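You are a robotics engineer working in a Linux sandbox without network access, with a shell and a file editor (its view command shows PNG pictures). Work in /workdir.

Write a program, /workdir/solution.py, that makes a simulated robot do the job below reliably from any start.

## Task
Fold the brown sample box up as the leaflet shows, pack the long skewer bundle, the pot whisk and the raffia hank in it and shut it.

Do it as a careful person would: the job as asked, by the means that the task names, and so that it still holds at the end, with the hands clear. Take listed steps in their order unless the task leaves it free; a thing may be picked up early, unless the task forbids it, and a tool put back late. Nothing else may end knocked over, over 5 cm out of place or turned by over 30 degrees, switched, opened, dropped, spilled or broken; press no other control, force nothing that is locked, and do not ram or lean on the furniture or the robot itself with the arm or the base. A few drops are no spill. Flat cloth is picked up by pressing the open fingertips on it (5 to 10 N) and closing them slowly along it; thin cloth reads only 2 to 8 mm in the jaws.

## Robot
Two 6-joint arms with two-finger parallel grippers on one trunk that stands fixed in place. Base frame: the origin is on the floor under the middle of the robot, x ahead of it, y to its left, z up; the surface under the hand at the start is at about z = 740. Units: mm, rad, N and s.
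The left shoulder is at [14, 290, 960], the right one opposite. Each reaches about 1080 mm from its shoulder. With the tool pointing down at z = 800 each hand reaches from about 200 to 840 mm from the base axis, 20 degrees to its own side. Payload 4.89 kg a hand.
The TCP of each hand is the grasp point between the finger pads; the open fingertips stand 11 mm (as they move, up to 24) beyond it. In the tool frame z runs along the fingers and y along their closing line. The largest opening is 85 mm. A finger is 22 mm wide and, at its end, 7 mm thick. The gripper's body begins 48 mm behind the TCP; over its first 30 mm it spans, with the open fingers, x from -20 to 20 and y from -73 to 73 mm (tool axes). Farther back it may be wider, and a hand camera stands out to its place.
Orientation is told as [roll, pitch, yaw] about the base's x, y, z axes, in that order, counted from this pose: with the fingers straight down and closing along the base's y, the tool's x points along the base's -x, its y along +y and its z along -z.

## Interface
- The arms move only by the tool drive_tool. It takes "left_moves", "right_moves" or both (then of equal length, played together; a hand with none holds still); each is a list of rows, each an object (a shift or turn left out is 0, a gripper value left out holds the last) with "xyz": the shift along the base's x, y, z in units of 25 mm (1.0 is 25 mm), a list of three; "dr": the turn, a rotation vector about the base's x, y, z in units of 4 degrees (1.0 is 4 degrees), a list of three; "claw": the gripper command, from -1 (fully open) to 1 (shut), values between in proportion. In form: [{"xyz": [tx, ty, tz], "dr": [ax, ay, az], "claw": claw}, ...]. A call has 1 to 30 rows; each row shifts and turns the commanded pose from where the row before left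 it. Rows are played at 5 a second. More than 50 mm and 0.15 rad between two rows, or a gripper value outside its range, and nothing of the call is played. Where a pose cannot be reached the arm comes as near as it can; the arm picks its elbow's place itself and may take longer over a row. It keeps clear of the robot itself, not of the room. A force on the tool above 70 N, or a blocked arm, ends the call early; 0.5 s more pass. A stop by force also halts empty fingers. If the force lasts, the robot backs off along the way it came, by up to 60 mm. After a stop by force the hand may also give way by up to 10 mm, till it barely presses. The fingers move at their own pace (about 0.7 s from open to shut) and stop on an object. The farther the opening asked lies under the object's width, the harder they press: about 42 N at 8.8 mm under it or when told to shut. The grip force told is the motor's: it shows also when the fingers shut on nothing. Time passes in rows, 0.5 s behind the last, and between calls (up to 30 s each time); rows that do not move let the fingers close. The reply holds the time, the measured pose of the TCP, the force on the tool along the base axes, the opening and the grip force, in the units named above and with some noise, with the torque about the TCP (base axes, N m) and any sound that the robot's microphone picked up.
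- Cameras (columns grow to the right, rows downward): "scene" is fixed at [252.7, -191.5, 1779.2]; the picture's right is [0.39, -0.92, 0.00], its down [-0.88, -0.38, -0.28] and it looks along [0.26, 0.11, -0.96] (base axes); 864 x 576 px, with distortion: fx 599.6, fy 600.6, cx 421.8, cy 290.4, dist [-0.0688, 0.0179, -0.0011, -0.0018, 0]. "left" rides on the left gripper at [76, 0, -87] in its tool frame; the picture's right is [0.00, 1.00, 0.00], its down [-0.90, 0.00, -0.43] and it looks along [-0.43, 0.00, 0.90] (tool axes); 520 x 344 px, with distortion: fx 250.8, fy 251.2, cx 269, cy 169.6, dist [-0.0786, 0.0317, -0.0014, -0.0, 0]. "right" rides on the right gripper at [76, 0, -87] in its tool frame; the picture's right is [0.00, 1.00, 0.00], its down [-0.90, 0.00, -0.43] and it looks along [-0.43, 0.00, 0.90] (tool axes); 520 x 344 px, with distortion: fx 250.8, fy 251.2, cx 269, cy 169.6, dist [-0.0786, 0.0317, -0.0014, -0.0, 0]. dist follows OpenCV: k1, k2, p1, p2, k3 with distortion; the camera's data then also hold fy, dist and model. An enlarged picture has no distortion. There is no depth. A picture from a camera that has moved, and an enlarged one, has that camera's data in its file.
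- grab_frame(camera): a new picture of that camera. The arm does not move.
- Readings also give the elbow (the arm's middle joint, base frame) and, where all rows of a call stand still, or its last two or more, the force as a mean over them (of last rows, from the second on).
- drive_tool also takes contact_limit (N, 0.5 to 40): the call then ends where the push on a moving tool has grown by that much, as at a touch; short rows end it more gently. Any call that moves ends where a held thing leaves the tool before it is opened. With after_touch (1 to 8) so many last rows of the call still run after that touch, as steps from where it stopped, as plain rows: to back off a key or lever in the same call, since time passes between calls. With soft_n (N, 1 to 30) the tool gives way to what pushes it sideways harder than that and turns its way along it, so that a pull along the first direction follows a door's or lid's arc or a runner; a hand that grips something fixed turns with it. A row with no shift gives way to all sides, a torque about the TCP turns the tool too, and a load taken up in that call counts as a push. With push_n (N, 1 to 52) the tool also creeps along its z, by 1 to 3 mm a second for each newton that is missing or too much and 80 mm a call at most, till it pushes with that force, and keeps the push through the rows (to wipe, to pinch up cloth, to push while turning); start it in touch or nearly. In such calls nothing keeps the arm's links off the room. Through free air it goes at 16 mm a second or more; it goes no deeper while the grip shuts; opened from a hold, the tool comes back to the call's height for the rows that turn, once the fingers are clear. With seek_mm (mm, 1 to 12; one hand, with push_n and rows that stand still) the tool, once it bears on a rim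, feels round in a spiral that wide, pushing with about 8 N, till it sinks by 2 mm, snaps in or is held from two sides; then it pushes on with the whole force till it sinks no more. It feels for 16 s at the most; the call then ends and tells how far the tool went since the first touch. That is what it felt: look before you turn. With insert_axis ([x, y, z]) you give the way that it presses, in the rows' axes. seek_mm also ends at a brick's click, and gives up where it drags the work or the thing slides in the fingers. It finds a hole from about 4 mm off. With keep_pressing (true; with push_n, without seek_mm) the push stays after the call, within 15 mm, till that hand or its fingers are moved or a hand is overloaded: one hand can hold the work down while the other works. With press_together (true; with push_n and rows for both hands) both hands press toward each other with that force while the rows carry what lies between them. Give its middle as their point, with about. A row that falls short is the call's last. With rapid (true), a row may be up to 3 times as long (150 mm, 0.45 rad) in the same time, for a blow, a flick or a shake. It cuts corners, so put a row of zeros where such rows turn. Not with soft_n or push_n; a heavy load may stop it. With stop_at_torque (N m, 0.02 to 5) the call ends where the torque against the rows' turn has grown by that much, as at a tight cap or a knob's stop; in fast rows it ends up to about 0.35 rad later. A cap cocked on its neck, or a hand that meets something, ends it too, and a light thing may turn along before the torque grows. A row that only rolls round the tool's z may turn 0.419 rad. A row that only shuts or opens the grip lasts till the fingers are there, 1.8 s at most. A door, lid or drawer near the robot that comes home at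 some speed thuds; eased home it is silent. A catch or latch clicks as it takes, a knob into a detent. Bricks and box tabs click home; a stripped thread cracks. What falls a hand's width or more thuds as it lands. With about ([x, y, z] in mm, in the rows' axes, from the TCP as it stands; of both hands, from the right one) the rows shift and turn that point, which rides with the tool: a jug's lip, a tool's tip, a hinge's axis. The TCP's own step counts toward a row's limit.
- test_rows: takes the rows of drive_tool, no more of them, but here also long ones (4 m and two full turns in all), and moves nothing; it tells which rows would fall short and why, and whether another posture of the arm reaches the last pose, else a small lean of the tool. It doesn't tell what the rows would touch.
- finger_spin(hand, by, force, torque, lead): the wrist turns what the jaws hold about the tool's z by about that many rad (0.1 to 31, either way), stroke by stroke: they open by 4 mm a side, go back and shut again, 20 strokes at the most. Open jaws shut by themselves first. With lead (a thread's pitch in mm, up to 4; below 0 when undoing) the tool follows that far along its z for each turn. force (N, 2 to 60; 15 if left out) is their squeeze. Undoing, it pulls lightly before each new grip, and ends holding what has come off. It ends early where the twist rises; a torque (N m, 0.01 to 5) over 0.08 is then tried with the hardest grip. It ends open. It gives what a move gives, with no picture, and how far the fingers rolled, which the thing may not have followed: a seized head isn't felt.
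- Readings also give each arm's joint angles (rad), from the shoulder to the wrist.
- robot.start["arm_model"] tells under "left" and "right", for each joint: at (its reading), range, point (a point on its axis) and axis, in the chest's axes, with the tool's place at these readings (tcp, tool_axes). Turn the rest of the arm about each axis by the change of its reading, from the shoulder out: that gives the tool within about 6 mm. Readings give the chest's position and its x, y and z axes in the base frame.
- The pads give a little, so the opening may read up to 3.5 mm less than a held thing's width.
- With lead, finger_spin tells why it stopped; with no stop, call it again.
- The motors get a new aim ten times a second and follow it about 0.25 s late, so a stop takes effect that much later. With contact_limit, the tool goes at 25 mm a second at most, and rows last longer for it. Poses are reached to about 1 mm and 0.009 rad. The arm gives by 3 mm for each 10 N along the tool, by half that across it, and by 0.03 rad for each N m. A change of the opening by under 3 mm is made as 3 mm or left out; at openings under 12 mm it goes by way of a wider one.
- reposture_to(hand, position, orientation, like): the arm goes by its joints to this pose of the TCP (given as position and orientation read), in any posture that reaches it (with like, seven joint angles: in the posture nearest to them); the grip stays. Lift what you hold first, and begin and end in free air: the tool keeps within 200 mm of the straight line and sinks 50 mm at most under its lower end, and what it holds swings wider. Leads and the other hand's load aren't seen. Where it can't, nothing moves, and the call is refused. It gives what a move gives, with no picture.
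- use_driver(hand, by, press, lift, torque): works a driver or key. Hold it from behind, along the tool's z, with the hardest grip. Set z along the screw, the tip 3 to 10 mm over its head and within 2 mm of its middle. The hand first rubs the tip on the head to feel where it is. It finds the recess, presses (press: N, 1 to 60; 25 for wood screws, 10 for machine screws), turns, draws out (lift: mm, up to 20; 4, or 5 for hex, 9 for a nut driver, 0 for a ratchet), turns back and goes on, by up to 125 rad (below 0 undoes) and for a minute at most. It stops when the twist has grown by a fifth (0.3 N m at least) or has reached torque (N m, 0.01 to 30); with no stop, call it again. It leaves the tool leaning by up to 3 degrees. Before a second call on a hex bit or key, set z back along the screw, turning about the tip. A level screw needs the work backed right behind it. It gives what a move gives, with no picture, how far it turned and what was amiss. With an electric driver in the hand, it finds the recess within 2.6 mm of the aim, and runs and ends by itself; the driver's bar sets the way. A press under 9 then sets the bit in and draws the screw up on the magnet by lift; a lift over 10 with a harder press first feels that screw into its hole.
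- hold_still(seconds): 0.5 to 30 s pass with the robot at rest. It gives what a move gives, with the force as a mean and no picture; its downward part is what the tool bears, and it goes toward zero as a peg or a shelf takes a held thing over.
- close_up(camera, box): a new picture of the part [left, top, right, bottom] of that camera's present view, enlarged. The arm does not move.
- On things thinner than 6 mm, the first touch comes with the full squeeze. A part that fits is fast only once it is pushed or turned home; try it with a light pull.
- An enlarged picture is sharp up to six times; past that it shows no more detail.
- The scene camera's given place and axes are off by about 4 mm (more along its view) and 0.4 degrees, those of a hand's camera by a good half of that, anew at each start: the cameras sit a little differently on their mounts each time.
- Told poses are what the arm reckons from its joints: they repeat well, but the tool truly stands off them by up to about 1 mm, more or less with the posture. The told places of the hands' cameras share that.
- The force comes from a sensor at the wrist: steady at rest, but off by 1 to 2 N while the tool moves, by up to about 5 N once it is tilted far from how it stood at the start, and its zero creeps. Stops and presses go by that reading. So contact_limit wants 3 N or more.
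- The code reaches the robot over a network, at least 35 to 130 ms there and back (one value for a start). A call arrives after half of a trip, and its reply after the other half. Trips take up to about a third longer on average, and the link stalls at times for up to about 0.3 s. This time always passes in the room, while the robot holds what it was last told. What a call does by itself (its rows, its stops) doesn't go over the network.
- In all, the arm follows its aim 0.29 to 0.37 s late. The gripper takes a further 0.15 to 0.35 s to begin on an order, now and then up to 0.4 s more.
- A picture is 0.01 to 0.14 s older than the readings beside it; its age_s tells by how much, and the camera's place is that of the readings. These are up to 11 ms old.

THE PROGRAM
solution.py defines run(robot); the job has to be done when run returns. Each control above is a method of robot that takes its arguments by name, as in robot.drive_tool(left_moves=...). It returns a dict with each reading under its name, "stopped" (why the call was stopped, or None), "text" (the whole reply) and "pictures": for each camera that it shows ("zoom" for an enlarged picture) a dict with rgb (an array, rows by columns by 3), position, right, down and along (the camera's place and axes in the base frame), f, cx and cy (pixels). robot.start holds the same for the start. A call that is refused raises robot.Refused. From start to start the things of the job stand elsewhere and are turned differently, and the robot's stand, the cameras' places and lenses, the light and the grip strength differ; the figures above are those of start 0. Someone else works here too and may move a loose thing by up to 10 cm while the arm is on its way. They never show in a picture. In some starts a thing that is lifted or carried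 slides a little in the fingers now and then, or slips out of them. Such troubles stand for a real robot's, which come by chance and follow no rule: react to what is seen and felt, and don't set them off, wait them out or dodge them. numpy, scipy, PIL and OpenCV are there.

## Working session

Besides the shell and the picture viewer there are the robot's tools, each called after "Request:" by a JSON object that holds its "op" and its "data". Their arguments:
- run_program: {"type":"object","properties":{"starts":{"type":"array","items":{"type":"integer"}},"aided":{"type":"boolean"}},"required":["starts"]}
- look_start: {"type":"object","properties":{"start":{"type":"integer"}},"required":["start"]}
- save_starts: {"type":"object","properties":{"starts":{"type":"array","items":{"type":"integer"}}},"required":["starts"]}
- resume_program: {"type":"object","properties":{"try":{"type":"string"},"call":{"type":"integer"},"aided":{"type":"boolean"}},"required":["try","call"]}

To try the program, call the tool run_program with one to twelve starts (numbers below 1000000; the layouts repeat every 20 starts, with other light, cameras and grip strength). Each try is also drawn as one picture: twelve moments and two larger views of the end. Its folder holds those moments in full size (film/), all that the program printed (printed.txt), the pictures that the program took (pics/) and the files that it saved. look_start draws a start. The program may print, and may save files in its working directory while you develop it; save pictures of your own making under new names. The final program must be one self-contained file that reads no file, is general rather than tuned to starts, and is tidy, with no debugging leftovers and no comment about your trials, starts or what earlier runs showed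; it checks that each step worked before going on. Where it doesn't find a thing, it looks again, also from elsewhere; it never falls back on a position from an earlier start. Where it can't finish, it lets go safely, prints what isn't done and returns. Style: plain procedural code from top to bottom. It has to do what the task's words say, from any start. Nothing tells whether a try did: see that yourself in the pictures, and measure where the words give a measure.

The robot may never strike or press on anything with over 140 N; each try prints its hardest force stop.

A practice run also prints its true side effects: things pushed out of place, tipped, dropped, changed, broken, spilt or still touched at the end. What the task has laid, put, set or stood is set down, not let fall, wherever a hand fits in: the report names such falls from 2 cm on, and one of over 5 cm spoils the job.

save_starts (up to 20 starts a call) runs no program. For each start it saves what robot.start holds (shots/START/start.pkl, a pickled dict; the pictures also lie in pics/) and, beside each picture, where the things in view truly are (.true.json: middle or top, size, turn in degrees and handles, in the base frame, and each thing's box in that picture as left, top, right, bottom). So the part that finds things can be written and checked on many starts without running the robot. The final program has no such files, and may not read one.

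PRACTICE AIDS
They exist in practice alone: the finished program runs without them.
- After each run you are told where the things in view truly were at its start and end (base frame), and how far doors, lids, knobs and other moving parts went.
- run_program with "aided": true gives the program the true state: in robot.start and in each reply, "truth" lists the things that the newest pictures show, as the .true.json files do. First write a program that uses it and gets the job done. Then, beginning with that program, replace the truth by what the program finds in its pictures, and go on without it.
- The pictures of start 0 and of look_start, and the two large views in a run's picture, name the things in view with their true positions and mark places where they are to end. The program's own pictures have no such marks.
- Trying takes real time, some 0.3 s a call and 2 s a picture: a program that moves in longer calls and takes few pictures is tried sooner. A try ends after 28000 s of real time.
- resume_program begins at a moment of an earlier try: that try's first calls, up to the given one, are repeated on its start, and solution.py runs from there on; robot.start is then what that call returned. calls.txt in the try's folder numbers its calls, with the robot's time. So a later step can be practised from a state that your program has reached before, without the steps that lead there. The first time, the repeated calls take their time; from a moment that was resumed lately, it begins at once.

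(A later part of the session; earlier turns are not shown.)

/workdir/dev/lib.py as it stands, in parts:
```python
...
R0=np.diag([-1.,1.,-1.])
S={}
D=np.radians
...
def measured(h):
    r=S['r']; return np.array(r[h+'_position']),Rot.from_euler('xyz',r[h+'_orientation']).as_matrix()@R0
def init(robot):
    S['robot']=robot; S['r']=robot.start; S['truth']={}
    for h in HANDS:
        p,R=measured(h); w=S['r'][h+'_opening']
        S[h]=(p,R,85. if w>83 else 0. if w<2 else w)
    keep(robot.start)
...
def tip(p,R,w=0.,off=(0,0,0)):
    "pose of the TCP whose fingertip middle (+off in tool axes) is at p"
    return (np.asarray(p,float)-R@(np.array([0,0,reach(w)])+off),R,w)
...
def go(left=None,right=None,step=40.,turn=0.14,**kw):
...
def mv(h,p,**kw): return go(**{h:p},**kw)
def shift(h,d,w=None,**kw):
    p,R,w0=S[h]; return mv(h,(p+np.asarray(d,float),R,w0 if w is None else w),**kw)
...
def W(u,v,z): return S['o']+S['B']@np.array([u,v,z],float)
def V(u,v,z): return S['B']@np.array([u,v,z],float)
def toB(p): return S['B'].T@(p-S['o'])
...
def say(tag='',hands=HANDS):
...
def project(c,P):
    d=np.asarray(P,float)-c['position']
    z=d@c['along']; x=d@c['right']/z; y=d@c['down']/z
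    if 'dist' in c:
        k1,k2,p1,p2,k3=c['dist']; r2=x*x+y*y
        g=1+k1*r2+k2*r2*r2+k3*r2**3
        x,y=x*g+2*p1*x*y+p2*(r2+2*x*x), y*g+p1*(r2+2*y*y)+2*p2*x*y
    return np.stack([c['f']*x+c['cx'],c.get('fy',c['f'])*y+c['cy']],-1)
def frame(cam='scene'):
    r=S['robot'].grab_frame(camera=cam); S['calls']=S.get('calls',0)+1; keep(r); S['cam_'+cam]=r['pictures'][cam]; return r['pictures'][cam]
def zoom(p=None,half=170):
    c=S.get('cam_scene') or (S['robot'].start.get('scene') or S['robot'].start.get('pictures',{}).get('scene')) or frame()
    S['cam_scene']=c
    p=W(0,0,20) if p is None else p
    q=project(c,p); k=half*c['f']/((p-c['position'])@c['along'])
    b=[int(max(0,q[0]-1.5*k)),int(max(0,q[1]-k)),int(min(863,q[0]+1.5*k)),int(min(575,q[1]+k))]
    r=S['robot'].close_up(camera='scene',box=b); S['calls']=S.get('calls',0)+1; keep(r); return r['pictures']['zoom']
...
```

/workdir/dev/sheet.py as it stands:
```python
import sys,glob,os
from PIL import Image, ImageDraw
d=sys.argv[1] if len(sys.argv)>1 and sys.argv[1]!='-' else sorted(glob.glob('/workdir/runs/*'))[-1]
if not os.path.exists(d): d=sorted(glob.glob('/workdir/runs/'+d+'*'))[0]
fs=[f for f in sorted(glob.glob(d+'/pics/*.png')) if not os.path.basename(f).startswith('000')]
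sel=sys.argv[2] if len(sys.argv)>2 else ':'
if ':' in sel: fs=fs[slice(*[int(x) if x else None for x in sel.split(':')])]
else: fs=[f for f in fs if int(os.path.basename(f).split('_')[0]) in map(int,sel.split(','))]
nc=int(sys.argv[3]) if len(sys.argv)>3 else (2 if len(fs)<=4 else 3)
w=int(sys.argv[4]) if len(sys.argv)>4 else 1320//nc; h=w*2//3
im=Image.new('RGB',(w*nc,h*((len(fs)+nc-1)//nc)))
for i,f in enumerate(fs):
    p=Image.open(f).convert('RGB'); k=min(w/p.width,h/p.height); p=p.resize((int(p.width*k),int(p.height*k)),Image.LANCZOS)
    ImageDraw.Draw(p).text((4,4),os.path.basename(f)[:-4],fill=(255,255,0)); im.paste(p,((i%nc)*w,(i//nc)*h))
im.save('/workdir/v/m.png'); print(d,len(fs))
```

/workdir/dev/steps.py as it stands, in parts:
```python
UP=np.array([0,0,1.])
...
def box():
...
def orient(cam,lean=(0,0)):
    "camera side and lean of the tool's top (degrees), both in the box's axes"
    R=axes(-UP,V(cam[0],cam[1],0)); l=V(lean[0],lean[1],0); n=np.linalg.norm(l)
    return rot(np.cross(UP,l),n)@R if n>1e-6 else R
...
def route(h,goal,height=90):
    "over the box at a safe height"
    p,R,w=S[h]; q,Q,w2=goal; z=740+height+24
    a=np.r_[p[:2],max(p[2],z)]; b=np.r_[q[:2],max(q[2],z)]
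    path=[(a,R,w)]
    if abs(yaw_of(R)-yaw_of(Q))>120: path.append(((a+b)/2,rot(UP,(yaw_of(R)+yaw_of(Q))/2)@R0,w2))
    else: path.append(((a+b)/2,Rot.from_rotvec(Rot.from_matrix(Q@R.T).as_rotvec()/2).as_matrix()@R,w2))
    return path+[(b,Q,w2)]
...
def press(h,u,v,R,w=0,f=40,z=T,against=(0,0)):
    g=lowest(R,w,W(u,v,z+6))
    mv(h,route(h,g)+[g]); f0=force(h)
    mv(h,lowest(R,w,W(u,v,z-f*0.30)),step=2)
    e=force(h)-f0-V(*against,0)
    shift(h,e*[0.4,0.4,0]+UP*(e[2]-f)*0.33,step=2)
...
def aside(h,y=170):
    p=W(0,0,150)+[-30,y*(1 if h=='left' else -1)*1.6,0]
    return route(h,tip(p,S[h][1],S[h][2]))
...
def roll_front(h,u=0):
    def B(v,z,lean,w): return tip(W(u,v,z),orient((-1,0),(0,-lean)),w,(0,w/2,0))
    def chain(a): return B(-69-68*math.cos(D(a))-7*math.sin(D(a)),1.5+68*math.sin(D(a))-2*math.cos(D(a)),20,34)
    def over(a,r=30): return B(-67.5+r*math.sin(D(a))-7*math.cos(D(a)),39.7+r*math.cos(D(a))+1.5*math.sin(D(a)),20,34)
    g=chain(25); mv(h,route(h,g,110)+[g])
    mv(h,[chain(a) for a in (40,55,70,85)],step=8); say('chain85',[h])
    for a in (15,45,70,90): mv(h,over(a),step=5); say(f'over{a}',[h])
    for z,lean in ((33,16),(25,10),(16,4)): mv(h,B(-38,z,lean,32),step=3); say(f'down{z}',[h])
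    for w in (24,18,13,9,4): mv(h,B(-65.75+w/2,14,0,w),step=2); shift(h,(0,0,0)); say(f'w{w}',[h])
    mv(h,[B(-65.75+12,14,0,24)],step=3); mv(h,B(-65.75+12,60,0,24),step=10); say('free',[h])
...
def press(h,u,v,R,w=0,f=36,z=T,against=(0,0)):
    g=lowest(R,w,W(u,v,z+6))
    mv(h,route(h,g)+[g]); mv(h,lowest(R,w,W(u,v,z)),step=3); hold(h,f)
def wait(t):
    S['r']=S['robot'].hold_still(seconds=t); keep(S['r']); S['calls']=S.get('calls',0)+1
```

```bash
cd /workdir; cat >> dev/steps.py <<'EOF'
def fold_flat(h,c,d,L,top,cam,dep=12,w=70,tilt=5,r=None,over=3,lift=45,w2=30,rest=60,dwell=7):
    "c: crease point (u,v); d: inward direction"
    d=np.array(d,float); R=orient(cam,-d*tilt); dw=V(*d,0); r=r or L-8.5
    side=-np.sign(R[:,1]@dw)
    def P(s,z,w=w): return tip(W(*c,0)+dw*s+UP*z,R,w,(0,side*w/2,0))
    def edge(a,push,low=0): return P(-L*math.cos(D(a))+push,max(-1.5,-1.5+L*math.sin(D(a))-low))
    def face(a,push=0,w=w2): return P(-r*math.cos(D(a))-(1.5-push)*math.sin(D(a)),1.5+r*math.sin(D(a))-(1.5-push)*math.cos(D(a)),w)
    g=P(-L-6,8); mv(h,route(h,g)+[g])
    mv(h,[P(-L-5,-1.5),edge(0,dep)],step=3); say('push',[h])
    mv(h,[edge(a,dep) for a in np.linspace(0,lift,6)[1:]],step=3); say('lifted',[h])
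    a0=math.degrees(math.asin(7/L))
    mv(h,[edge(lift-8,2),edge(lift/2,-5),P(-L-5,1)],step=6); say('rest',[h])
    mv(h,[P(-L+dep*0.7,1)]+[edge(a,dep*0.7,4.5) for a in np.linspace(a0,45,5)]+[edge(60,6,6),edge(75,6,6)],step=4); say('75',[h])
    arc=list(np.linspace(90,top,int((top-90)/15)+2))
    mv(h,[face(80,3,w2)]+[face(a,3+(over-3)*np.clip((a-top+30)/30,0,1)) for a in arc]+[face(top,over)]*dwell,step=5); say('folded',[h])
    mv(h,[face(a) for a in arc[::-1]]+[face(rest,-3),P(-L*math.cos(D(rest))-6,L+15,w2)],step=12); say('free',[h])
EOF
cat > solution.py <<'EOF'
exec(open('/workdir/dev/lib.py').read()); exec(open('/workdir/dev/steps.py').read())
def run(robot):
    init(robot); box()
    fold_flat('right',(0,-69),(0,1),81.5,105,(-1,0),dep=11,lift=30,rest=42,dwell=0)
    if S['truth']['front wall']['now']<20: return
    roll_front('right')
    mv('right',aside('right')); say('end'); zoom()
EOF
sed -i 's/g=chain(25); mv(h,route(h,g,110)+\[g\])/g=chain(28); mv(h,route(h,g,90)+[g])/' dev/steps.py
sed -i 's/^nc=int/if not fs: Image.new("RGB",(8,8)).save("\/workdir\/v\/m.png"); sys.exit("no pictures")\nnc=int/' dev/sheet.py
```

```text
(no output)
```

Request:
{"op": "resume_program", "data": {"try": "021_start0", "call": 44, "aided": true}}

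```text
start 0: the program ran to its end; ended at 189 s after 33 calls; force stops 0; side effects: sample box is still touched; picture: runs/023_start0/film.png
truly, at the start (base frame, mm): brown sample box middle [534.0, 143.0, 741.0], turned 2.0 degrees; long skewer bundle middle [497.0, -311.0, 755.0], turned 41.0 degrees; brown sample box inside top [534.0, 145.0, 743.0], turned 2.0 degrees; pot whisk middle [459.0, -265.0, 753.0], turned 41.0 degrees; raffia hank middle [419.0, -220.0, 753.0], turned 41.0 degrees; napkin middle [795.0, -300.0, 767.0], its own corners [[794.0, -337.0, 740.0], [844.0, -298.0, 741.0], [762.0, -174.0, 749.0], [694.0, -282.0, 740.0]], 22% lying open; brown sample box front wall middle [537.0, 55.0, 741.0], turned to -0.0 degrees (shut 90.0, open 0.0); brown sample box wall top middle [538.0, 33.0, 741.0], turned to -0.0 degrees (shut 90.0, open 0.0); brown sample box inner wall middle [538.0, 11.0, 741.0], turned to 0.0 degrees (shut 90.0, open 0.0); brown sample box right side middle [664.0, 148.0, 741.0], turned to 0.0 degrees (shut 90.0, open 0.0); brown sample box right front ear middle [667.0, 59.0, 741.0], turned to 0.0 degrees (shut 90.0, open 0.0); brown sample box back wall middle [531.0, 232.0, 741.0], turned to -0.0 degrees (shut 90.0, open 0.0); brown sample box left side middle [403.0, 139.0, 741.0], turned to 0.0 degrees (shut 90.0, open 0.0); brown sample box left front ear middle [407.0, 50.0, 741.0], turned to 0.0 degrees (shut 90.0, open 0.0); goods tray middle [458.0, -266.0, 746.0], turned 41.0 degrees; brown sample box right back ear middle [661.0, 235.0, 741.0], turned to 0.0 degrees (shut 90.0, open 0.0)
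truly, at the end (base frame, mm): brown sample box middle [531.0, 144.0, 741.0], turned 1.0 degrees; long skewer bundle middle [497.0, -311.0, 755.0], turned 41.0 degrees; brown sample box inside top [531.0, 146.0, 743.0], turned 1.0 degrees; pot whisk middle [459.0, -265.0, 753.0], turned 41.0 degrees; raffia hank middle [419.0, -220.0, 753.0], turned 41.0 degrees; brown sample box back wall middle [529.0, 232.0, 742.0], turned to 0.0 degrees (shut 90.0, open 0.0); brown sample box lid middle [527.0, 315.0, 742.0], turned to -0.0 degrees (shut 90.0, open 0.0); brown sample box right side middle [646.0, 147.0, 760.0], turned to 78.8 degrees (shut 90.0, open 0.0); brown sample box right back ear middle [655.0, 231.0, 758.0], turned to -32.4 degrees (shut 90.0, open 0.0); brown sample box left side middle [416.0, 141.0, 760.0], turned to 79.7 degrees (shut 90.0, open 0.0); brown sample box left back ear middle [401.0, 224.0, 758.0], turned to -36.1 degrees (shut 90.0, open 0.0); brown sample box front wall middle [532.0, 64.0, 757.0], turned to 54.5 degrees (shut 90.0, open 0.0); brown sample box inner wall middle [533.0, 57.0, 798.0], turned to 1.5 degrees (shut 90.0, open 0.0); brown sample box wall top middle [533.0, 53.0, 776.0], turned to 42.7 degrees (shut 90.0, open 0.0); brown sample box right front ear middle [624.0, 82.0, 765.0], turned to 93.7 degrees (shut 90.0, open 0.0); brown sample box left front ear middle [440.0, 78.0, 764.0], turned to 93.6 degrees (shut 90.0, open 0.0)
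truly, parts that move: brown sample box front wall turns from 90 (shut) to 0 (open) degrees: -0 at the start, -0 to 97.4 on the way, 54.5 at the end; brown sample box wall top turns from 90 (shut) to 0 (open) degrees: -0 at the start, -0.4 to 74.8 on the way, 42.7 at the end; brown sample box inner wall turns from 90 (shut) to 0 (open) degrees: 0 at the start, -0.1 to 12.3 on the way, 1.5 at the end; brown sample box right side turns from 90 (shut) to 0 (open) degrees: 0 at the start, 0 to 78.9 on the way, 78.8 at the end; brown sample box right front ear turns from 90 (shut) to 0 (open) degrees: 0 at the start, 0 to 142.6 on the way, 93.7 at the end; brown sample box back wall turns from 90 (shut) to 0 (open) degrees: -0 at the start, -0 to -0 on the way, 0 at the end; brown sample box left side turns from 90 (shut) to 0 (open) degrees: 0 at the start, 0 to 79.8 on the way, 79.7 at the end; brown sample box left front ear turns from 90 (shut) to 0 (open) degrees: 0 at the start, 0 to 147.7 on the way, 93.6 at the end
 |530,144,1 LS=80 RS=79 LFE=94 RFE=94 LBE=-36 RBE=-33 FW=2
[6] 75: R(1.6,-52.1,77.8) F(0.4,-4.8,7.2) w71 e(2,-3,4) |530,145,1 LS=80 RS=79 LFE=94 RFE=94 LBE=-36 RBE=-33 FW=62 WT=14 IW=12
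[7] folded: R(0.5,-35.7,73.3) F(1.1,-3.9,0.6) w30 |530,145,1 LS=80 RS=79 LFE=117 RFE=113 LBE=-36 RBE=-32 FW=94 WT=11 IW=9
[8] free: R(0.6,-121.8,97.4) F(-0.1,0.1,-0.6) w30 |530,144,1 LS=80 RS=79 LFE=94 RFE=94 LBE=-36 RBE=-32 FW=46 WT=1 IW=1
[10] chain85: R(1.6,-99.5,63.2) F(-0.8,-2.0,-0.7) w34 |530,144,1 LS=80 RS=79 LFE=94 RFE=94 LBE=-36 RBE=-32 FW=82 WT=3 IW=2
[11] over15: R(1.6,-84.9,63.2) F(-0.7,-3.1,-0.6) w34 |530,144,1 LS=80 RS=79 LFE=94 RFE=94 LBE=-36 RBE=-32 FW=91 WT=5 IW=4
[12] over45: R(1.9,-69.4,58.8) F(-1.2,-4.0,5.2) w34 |530,144,1 LS=80 RS=79 LFE=129 RFE=126 LBE=-36 RBE=-32 FW=95 WT=13 IW=11
[13] over70: R(2.4,-59.1,50.5) F(-0.7,-3.4,8.5) w35 e(2,-2,5) |530,144,1 LS=80 RS=79 LFE=148 RFE=143 LBE=-36 RBE=-32 FW=97 WT=22 IW=12
[14] over90: R(2.2,-54.5,40.0) F(0.0,-2.2,7.3) w36 e(2,-1,5) |530,144,1 LS=80 RS=79 LFE=144 RFE=140 LBE=-36 RBE=-32 FW=97 WT=32 IW=9
[15] down33: R(2.4,-55.1,32.0) F(-0.2,-2.7,6.7) w36 e(2,-2,3) |530,144,1 LS=80 RS=79 LFE=133 RFE=129 LBE=-36 RBE=-32 FW=96 WT=27 IW=7
[16] down25: R(2.8,-55.1,27.2) F(-0.7,-2.8,7.4) w36 e(3,-1,5) |530,144,1 LS=80 RS=79 LFE=135 RFE=131 LBE=-36 RBE=-32 FW=96 WT=34 IW=10
[17] down16: R(2.7,-54.9,21.1) F(0.2,-0.4,10.9) w37 e(2,-1,6) |530,144,1 LS=80 RS=79 LFE=126 RFE=122 LBE=-36 RBE=-32 FW=95 WT=48 IW=11
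[19] w24: R(2.6,-66.0,18.4) F(0.2,1.3,7.8) w34 e(2,-0,4) |530,144,1 LS=80 RS=79 LFE=94 RFE=94 LBE=-36 RBE=-32 FW=76 WT=70 IW=12
[21] w18: R(2.6,-66.1,18.1) F(0.2,1.2,8.0) w34 e(2,-0,4) |530,144,1 LS=80 RS=79 LFE=94 RFE=94 LBE=-36 RBE=-32 FW=76 WT=71 IW=12
[23] w13: R(2.5,-66.1,18.0) F(-1.1,0.4,6.7) w34 e(2,-0,4) |530,144,1 LS=80 RS=79 LFE=94 RFE=94 LBE=-36 RBE=-32 FW=76 WT=71 IW=12
[25] w9: R(2.5,-66.2,18.0) F(-0.9,0.4,6.8) w34 e(2,-1,4) |530,144,1 LS=80 RS=79 LFE=94 RFE=94 LBE=-36 RBE=-32 FW=76 WT=71 IW=12
[27] w4: R(2.6,-66.2,18.2) F(-0.7,0.2,6.7) w34 e(2,-1,4) |531,144,1 LS=80 RS=79 LFE=94 RFE=94 LBE=-36 RBE=-32 FW=76 WT=71 IW=12
  STOP: stopped in row 4 (right hand): the held thing left the tool; the commanded pose is now the measured one
[30] free: R(-0.1,-66.5,59.8) F(0.5,-0.6,-0.6) w33 |531,144,1 LS=80 RS=79 LFE=94 RFE=94 LBE=-36 RBE=-32 FW=64 WT=45 IW=2
[31] end: L(3.2,47.3,7.1) F(1.3,2.6,35.2) w0 R(-39.7,-271.1,149.5) F(0.4,0.2,-0.4) w33 |531,144,1 LS=80 RS=79 LFE=94 RFE=94 LBE=-36 RBE=-32 FW=54 WT=43 IW=2
```

```bash
cd /workdir; python3 dev/sheet.py - -1: 1 900; head -9 $(ls -d runs/* | tail -1)/printed.txt | cut -c1-170
```

```text
/workdir/runs/023_start0 1
[2] push: R(1.0,-111.7,2.1) F(0.8,-17.8,3.2) w72 e(1,-7,1) |530,143,2 LS=80 RS=79 LFE=94 RFE=94 LBE=-36 RBE=-33
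[3] lifted: R(1.0,-98.3,41.9) F(-1.0,-10.3,1.9) w71 e(1,-4,-0) |530,144,1 LS=80 RS=79 LFE=94 RFE=94 LBE=-36 RBE=-33 FW=17 WT=14 IW=12
[4] rest: R(0.8,-122.1,4.2) F(-0.1,-0.1,-0.1) w70 |530,144,1 LS=80 RS=79 LFE=94 RFE=94 LBE=-36 RBE=-33 FW=2
[6] 75: R(1.6,-52.1,77.8) F(0.4,-4.8,7.2) w71 e(2,-3,4) |530,145,1 LS=80 RS=79 LFE=94 RFE=94 LBE=-36 RBE=-33 FW=62 WT=14 IW=12
[7] folded: R(0.5,-35.7,73.3) F(1.1,-3.9,0.6) w30 |530,145,1 LS=80 RS=79 LFE=117 RFE=113 LBE=-36 RBE=-32 FW=94 WT=11 IW=9
[8] free: R(0.6,-121.8,97.4) F(-0.1,0.1,-0.6) w30 |530,144,1 LS=80 RS=79 LFE=94 RFE=94 LBE=-36 RBE=-32 FW=46 WT=1 IW=1
[10] chain85: R(1.6,-99.5,63.2) F(-0.8,-2.0,-0.7) w34 |530,144,1 LS=80 RS=79 LFE=94 RFE=94 LBE=-36 RBE=-32 FW=82 WT=3 IW=2
[11] over15: R(1.6,-84.9,63.2) F(-0.7,-3.1,-0.6) w34 |530,144,1 LS=80 RS=79 LFE=94 RFE=94 LBE=-36 RBE=-32 FW=91 WT=5 IW=4
[12] over45: R(1.9,-69.4,58.8) F(-1.2,-4.0,5.2) w34 |530,144,1 LS=80 RS=79 LFE=129 RFE=126 LBE=-36 RBE=-32 FW=95 WT=13 IW=11
```

View /workdir/v/m.png

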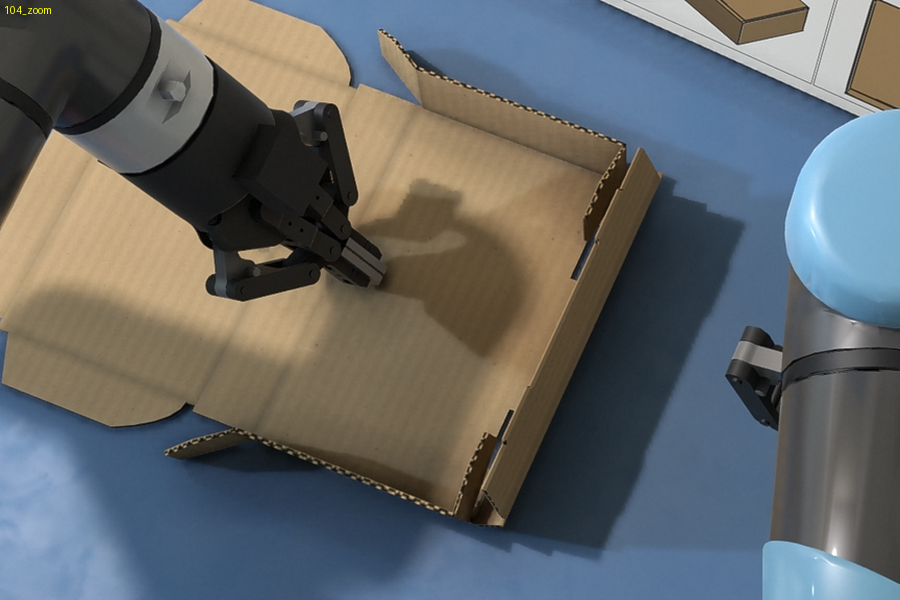

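```bash
cd /workdir; cat > solution.py <<'EOF'
exec(open('/workdir/dev/lib.py').read()); exec(open('/workdir/dev/steps.py').read())
def run(robot):
    init(robot); box(); say('now',['right'])
    for n in ('front wall','wall top','inner wall'):
        t=S['truth'][n]; print(n,toB(np.array(t['pivot'])),toB(np.array(t['centre'])),[toB(np.array(x)) for x in t.get('handles',[])])
    c=frame('right'); frame('left')
    q=project(c,W(0,-55,50))
    robot.close_up(camera='right',box=[int(q[0]-120),int(max(0,q[1]-100)),int(q[0]+120),int(min(343,q[1]+60))])
    zoom(W(0,-60,50),70)
EOF
```

```text
(no output)
```

Request:
{"op": "resume_program", "data": {"try": "023_start0", "call": 57, "aided": true}}

```text
start 0: the program ran to its end; ended at 154 s after 5 calls; force stops 0; side effects: sample box is still touched; sample box inner is still touched; picture: runs/024_start0/film.png
truly, at the start (base frame, mm): brown sample box middle [534.0, 143.0, 741.0], turned 2.0 degrees; long skewer bundle middle [497.0, -311.0, 755.0], turned 41.0 degrees; brown sample box inside top [534.0, 145.0, 743.0], turned 2.0 degrees; pot whisk middle [459.0, -265.0, 753.0], turned 41.0 degrees; raffia hank middle [419.0, -220.0, 753.0], turned 41.0 degrees; napkin middle [795.0, -300.0, 767.0], its own corners [[794.0, -337.0, 740.0], [844.0, -298.0, 741.0], [762.0, -174.0, 749.0], [694.0, -282.0, 740.0]], 22% lying open; brown sample box front wall middle [537.0, 55.0, 741.0], turned to -0.0 degrees (shut 90.0, open 0.0); brown sample box wall top middle [538.0, 33.0, 741.0], turned to -0.0 degrees (shut 90.0, open 0.0); brown sample box inner wall middle [538.0, 11.0, 741.0], turned to 0.0 degrees (shut 90.0, open 0.0); brown sample box right side middle [664.0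, 148.0, 741.0], turned to 0.0 degrees (shut 90.0, open 0.0); brown sample box right front ear middle [667.0, 59.0, 741.0], turned to 0.0 degrees (shut 90.0, open 0.0); brown sample box back wall middle [531.0, 232.0, 741.0], turned to -0.0 degrees (shut 90.0, open 0.0); brown sample box left side middle [403.0, 139.0, 741.0], turned to 0.0 degrees (shut 90.0, open 0.0); brown sample box left front ear middle [407.0, 50.0, 741.0], turned to 0.0 degrees (shut 90.0, open 0.0); goods tray middle [458.0, -266.0, 746.0], turned 41.0 degrees; brown sample box right back ear middle [661.0, 235.0, 741.0], turned to 0.0 degrees (shut 90.0, open 0.0)
truly, at the end (base frame, mm): brown sample box middle [530.0, 144.0, 741.0], turned 1.0 degrees; brown sample box inside top [530.0, 146.0, 743.0], turned 1.0 degrees; raffia hank middle [419.0, -220.0, 753.0], turned 41.0 degrees; brown sample box inner wall middle [532.0, 96.0, 799.0], turned to 12.3 degrees (shut 90.0, open 0.0); brown sample box wall top middle [532.0, 82.0, 782.0], turned to 22.3 degrees (shut 90.0, open 0.0); brown sample box back wall middle [528.0, 232.0, 742.0], turned to 0.0 degrees (shut 90.0, open 0.0); brown sample box front wall middle [532.0, 78.0, 761.0], turned to 97.4 degrees (shut 90.0, open 0.0); brown sample box right front ear middle [633.0, 100.0, 763.0], turned to 142.6 degrees (shut 90.0, open 0.0); brown sample box lid middle [526.0, 315.0, 742.0], turned to -0.0 degrees (shut 90.0, open 0.0); brown sample box left front ear middle [429.0, 96.0, 762.0], turned to 147.7 degrees (shut 90.0, open 0.0); brown sample box right side middle [646.0, 147.0, 760.0], turned to 78.8 degrees (shut 90.0, open 0.0); brown sample box right back ear middle [655.0, 231.0, 758.0], turned to -32.5 degrees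 (shut 90.0, open 0.0); brown sample box left side middle [415.0, 142.0, 760.0], turned to 79.7 degrees (shut 90.0, open 0.0); brown sample box left back ear middle [401.0, 225.0, 758.0], turned to -36.1 degrees (shut 90.0, open 0.0); brown sample box right lid wing middle [647.0, 321.0, 742.0], turned to 0.0 degrees (shut 90.0, open 0.0); brown sample box left lid wing middle [405.0, 315.0, 742.0], turned to 0.0 degrees (shut 90.0, open 0.0)
truly, parts that move: brown sample box front wall turns from 90 (shut) to 0 (open) degrees: -0 at the start, -0 to 97.4 on the way, 97.4 at the end; brown sample box wall top turns from 90 (shut) to 0 (open) degrees: -0 at the start, -0.4 to 22.3 on the way, 22.3 at the end; brown sample box inner wall turns from 90 (shut) to 0 (open) degrees: 0 at the start, -0.1 to 12.3 on the way, 12.3 at the end; brown sample box right side turns from 90 (shut) to 0 (open) degrees: 0 at the start, 0 to 78.9 on the way, 78.8 at the end; brown sample box right front ear turns from 90 (shut) to 0 (open) degrees: 0 at the start, 0 to 142.6 on the way, 142.6 at the end; brown sample box back wall turns from 90 (shut) to 0 (open) degrees: -0 at the start, -0 to -0 on the way, 0 at the end; brown sample box left side turns from 90 (shut) to 0 (open) degrees: 0 at the start, 0 to 79.8 on the way, 79.7 at the end; brown sample box left front ear turns from 90 (shut) to 0 (open) degrees: 0 at the start, 0 to 147.7 on the way, 147.7 at the end
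[0] now: R(1.8,-61.1,50.4) F(-0.7,-3.4,8.5) w35 |530,144,1 LS=80 RS=79 LFE=148 RFE=143 LBE=-36 RBE=-32 FW=97 WT=22 IW=12
front wall [  0.23 -69.22   1.  ] [  0.29 -66.22  21.  ] []
wall top [  0.33 -64.22  39.  ] [  0.37 -62.22  42.  ] []
inner wall [  0.39 -61.22  45.  ] [  0.64 -48.22  59.  ] [array([ -0.22, -41.2 ,  67.  ])]
```

```bash
cd /workdir; python3 dev/sheet.py - : 3 460; ls $(ls -d runs/* | tail -1)/pics
```

```text
/workdir/runs/024_start0 5
083_right.json
083_right.png
084_left.json
084_left.png
085_zoom.json
085_zoom.png
086_scene.json
086_scene.png
087_zoom.json
087_zoom.png
```

View /workdir/v/m.png

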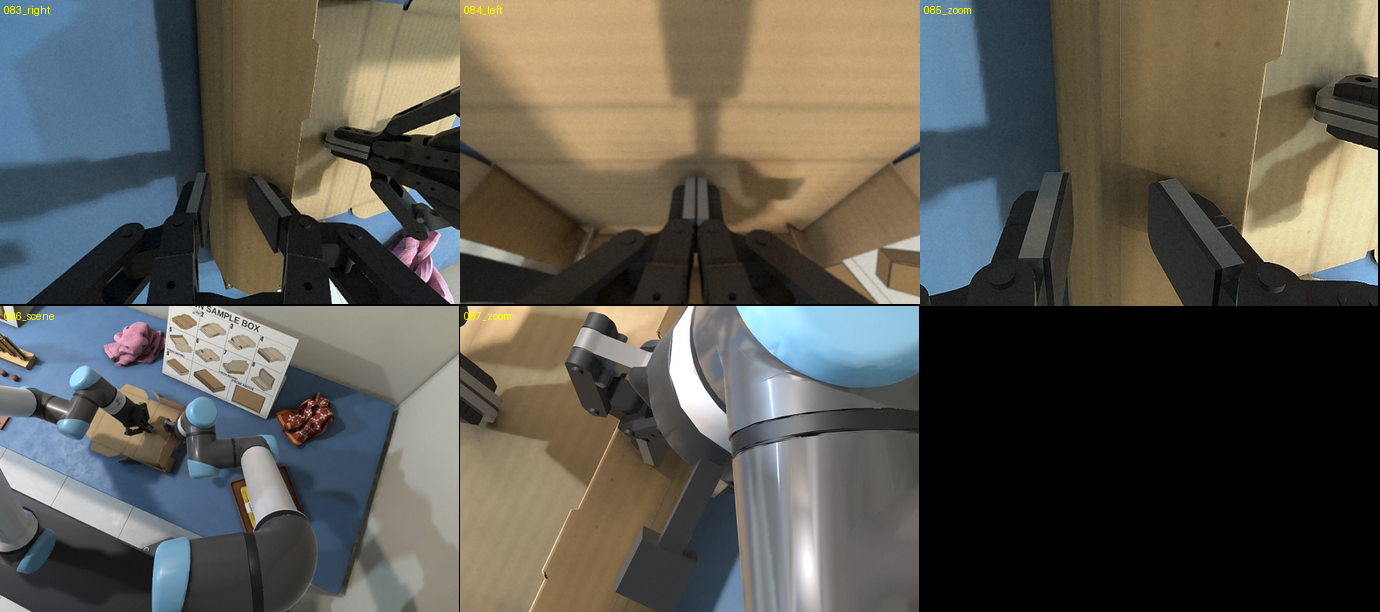

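```bash
cd /workdir
cat > solution.py <<'EOF'
exec(open('/workdir/dev/lib.py').read()); exec(open('/workdir/dev/steps.py').read())
def run(robot):
    init(robot); box()
    shift('right',UP*25,step=6); S['right']=(*measured('right'),0)
    press('right',45,-8,orient((0,-1),(0,-28)),f=25); box()
    h='left'; R=orient((0,1),(-5,0)); dw=V(1,0,0); side=-np.sign(R[:,1]@dw); r=30
    def P(s,z,w=30): return tip(W(-111.5,0,0)+dw*s+UP*z,R,w,(0,side*w/2,0))
    def face(a,push=0): return P(-r*math.cos(D(a))-(1.5-push)*math.sin(D(a)),1.5+r*math.sin(D(a))-(1.5-push)*math.cos(D(a)))
    g=face(65); mv(h,route(h,g)+[g])
    for top,push,t in ((140,3,0.5),(140,3,10),(162,9,0.5),(162,9,4),(162,9,10),(162,14,2)):
        mv(h,[face(a,2) for a in (90,110,130)]+[face(top,push)],step=6); wait(t); say(f'top {top} {t}s',[h])
        mv(h,[face(a) for a in (135,110,90,65)],step=8); say('rest',[h])
    wait(20); say('later',[h])
EOF
```

```text
(no output)
```

Request:
{"op": "resume_program", "data": {"try": "020_start0", "call": 11, "aided": true}}

```text
start 0: the program ran to its end; ended at 127 s after 24 calls; force stops 0; side effects: sample box is still touched; picture: runs/025_start0/film.png
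truly, at the start (base frame, mm): brown sample box middle [534.0, 143.0, 741.0], turned 2.0 degrees; long skewer bundle middle [497.0, -311.0, 755.0], turned 41.0 degrees; brown sample box inside top [534.0, 145.0, 743.0], turned 2.0 degrees; pot whisk middle [459.0, -265.0, 753.0], turned 41.0 degrees; raffia hank middle [419.0, -220.0, 753.0], turned 41.0 degrees; napkin middle [795.0, -300.0, 767.0], its own corners [[794.0, -337.0, 740.0], [844.0, -298.0, 741.0], [762.0, -174.0, 749.0], [694.0, -282.0, 740.0]], 22% lying open; brown sample box front wall middle [537.0, 55.0, 741.0], turned to -0.0 degrees (shut 90.0, open 0.0); brown sample box wall top middle [538.0, 33.0, 741.0], turned to -0.0 degrees (shut 90.0, open 0.0); brown sample box inner wall middle [538.0, 11.0, 741.0], turned to 0.0 degrees (shut 90.0, open 0.0); brown sample box right side middle [664.0, 148.0, 741.0], turned to 0.0 degrees (shut 90.0, open 0.0); brown sample box right front ear middle [667.0, 59.0, 741.0], turned to 0.0 degrees (shut 90.0, open 0.0); brown sample box back wall middle [531.0, 232.0, 741.0], turned to -0.0 degrees (shut 90.0, open 0.0); brown sample box left side middle [403.0, 139.0, 741.0], turned to 0.0 degrees (shut 90.0, open 0.0); brown sample box left front ear middle [407.0, 50.0, 741.0], turned to 0.0 degrees (shut 90.0, open 0.0); goods tray middle [458.0, -266.0, 746.0], turned 41.0 degrees; brown sample box right back ear middle [661.0, 235.0, 741.0], turned to 0.0 degrees (shut 90.0, open 0.0)
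truly, at the end (base frame, mm): brown sample box middle [535.0, 144.0, 741.0], turned 1.0 degrees; long skewer bundle middle [497.0, -311.0, 755.0], turned 41.0 degrees; brown sample box inside top [535.0, 145.0, 743.0], turned 1.0 degrees; pot whisk middle [459.0, -265.0, 753.0], turned 41.0 degrees; raffia hank middle [419.0, -220.0, 753.0], turned 41.0 degrees; brown sample box left side middle [426.0, 141.0, 761.0], turned to 96.6 degrees (shut 90.0, open 0.0); brown sample box left back ear middle [409.0, 222.0, 762.0], turned to -45.4 degrees (shut 90.0, open 0.0); brown sample box front wall middle [537.0, 55.0, 742.0], turned to 0.0 degrees (shut 90.0, open 0.0); brown sample box left front ear middle [411.0, 59.0, 762.0], turned to -45.3 degrees (shut 90.0, open 0.0); brown sample box right side middle [666.0, 147.0, 742.0], turned to 0.0 degrees (shut 90.0, open 0.0); brown sample box wall top middle [538.0, 33.0, 742.0], turned to -0.0 degrees (shut 90.0, open 0.0); brown sample box right front ear middle [668.0, 57.0, 742.0], turned to 0.0 degrees (shut 90.0, open 0.0); brown sample box back wall middle [533.0, 232.0, 742.0], turned to 0.0 degrees (shut 90.0, open 0.0); brown sample box inner wall middle [538.0, 11.0, 742.0], turned to -0.0 degrees (shut 90.0, open 0.0); brown sample box right back ear middle [664.0, 234.0, 742.0], turned to 0.0 degrees (shut 90.0, open 0.0); brown sample box left lid wing middle [410.0, 315.0, 742.0], turned to 0.0 degrees (shut 90.0, open 0.0)
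truly, parts that move: brown sample box front wall turns from 90 (shut) to 0 (open) degrees: -0 at the start, -0 to -0 on the way, 0 at the end; brown sample box wall top turns from 90 (shut) to 0 (open) degrees: -0 at the start, -0 to -0 on the way, -0 at the end; brown sample box inner wall turns from 90 (shut) to 0 (open) degrees: 0 at the start, 0 to 0 on the way, -0 at the end; brown sample box right side turns from 90 (shut) to 0 (open) degrees: 0 at the start, 0 to 0 on the way, 0 at the end; brown sample box right front ear turns from 90 (shut) to 0 (open) degrees: 0 at the start, 0 to 0 on the way, 0 at the end; brown sample box back wall turns from 90 (shut) to 0 (open) degrees: -0 at the start, -0 to -0 on the way, 0 at the end; brown sample box left side turns from 90 (shut) to 0 (open) degrees: 0 at the start, 0 to 161.4 on the way, 96.6 at the end; brown sample box left front ear turns from 90 (shut) to 0 (open) degrees: 0 at the start, -78.9 to 0 on the way, -45.3 at the end
[7] top 140 0.5s: L(-72.7,-0.5,21.5) F(-2.3,-2.0,2.0) w30 |533,143,1 LS=142 LFE=-36 LBE=-36
[8] rest: L(-110.6,-0.2,29.0) F(0.6,-0.4,0.6) w30 |533,143,1 LS=84 LFE=-36 LBE=-36
[10] top 140 10s: L(-72.5,-0.6,21.3) F(-1.4,0.2,1.9) w30 |534,143,1 LS=142 LFE=-36 LBE=-36
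[11] rest: L(-110.6,-0.6,28.7) F(0.1,-0.2,0.4) w30 |534,143,1 LS=84 LFE=-36 LBE=-36
[13] top 162 0.5s: L(-67.9,-0.6,11.9) F(-11.2,-0.8,23.1) w31 e(-2,-1,7) |534,143,1 LS=161 LFE=-79 LBE=-79
[14] rest: L(-111.1,-0.1,29.3) F(0.2,-0.2,-0.1) w30 |534,143,1 LS=90 LFE=-41 LBE=-41
[16] top 162 4s: L(-68.4,-0.4,11.8) F(-10.9,-0.5,22.0) w31 e(-2,-0,7) |534,143,1 LS=161 LFE=-79 LBE=-79
[17] rest: L(-111.1,-0.1,28.2) F(-0.4,0.2,0.9) w30 |534,143,1 LS=95 LFE=-45 LBE=-45
[19] top 162 10s: L(-68.9,0.0,11.5) F(-11.1,0.9,21.7) w31 e(-3,0,6) |535,143,1 LS=161 LFE=-79 LBE=-79
[20] rest: L(-110.9,-0.1,27.9) F(0.1,-0.2,0.3) w30 |535,143,1 LS=96 LFE=-45 LBE=-45
[22] top 162 2s: L(-68.8,-0.0,10.3) F(-15.7,0.6,34.1) w32 e(-4,-0,10) |535,143,1 LS=161 LFE=-79 LBE=-79
[23] rest: L(-111.2,0.7,27.8) F(0.3,-0.1,-0.2) w30 |535,144,1 LS=97 LFE=-45 LBE=-45
[24] later: L(-111.1,0.7,27.6) F(0.1,-0.2,-0.1) w30 |535,144,1 LS=97 LFE=-45 LBE=-45
```

```bash
cd /workdir
cat > solution.py <<'EOF'
exec(open('/workdir/dev/lib.py').read()); exec(open('/workdir/dev/steps.py').read())
def run(robot):
    init(robot)
    go(left=(np.array([450,430,1000.]),R0,85),right=(np.array([450,-330,1000.]),R0,0)); frame(); box()
    su=1
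    press('right',-su*45,-8,orient((0,-1),(0,-28))); say('held',['right'])
    fold_flat('left',(su*111.5,0),(-su,0),38.3,162,(0,1),over=12,dwell=25)
EOF
```

```text
(no output)
```

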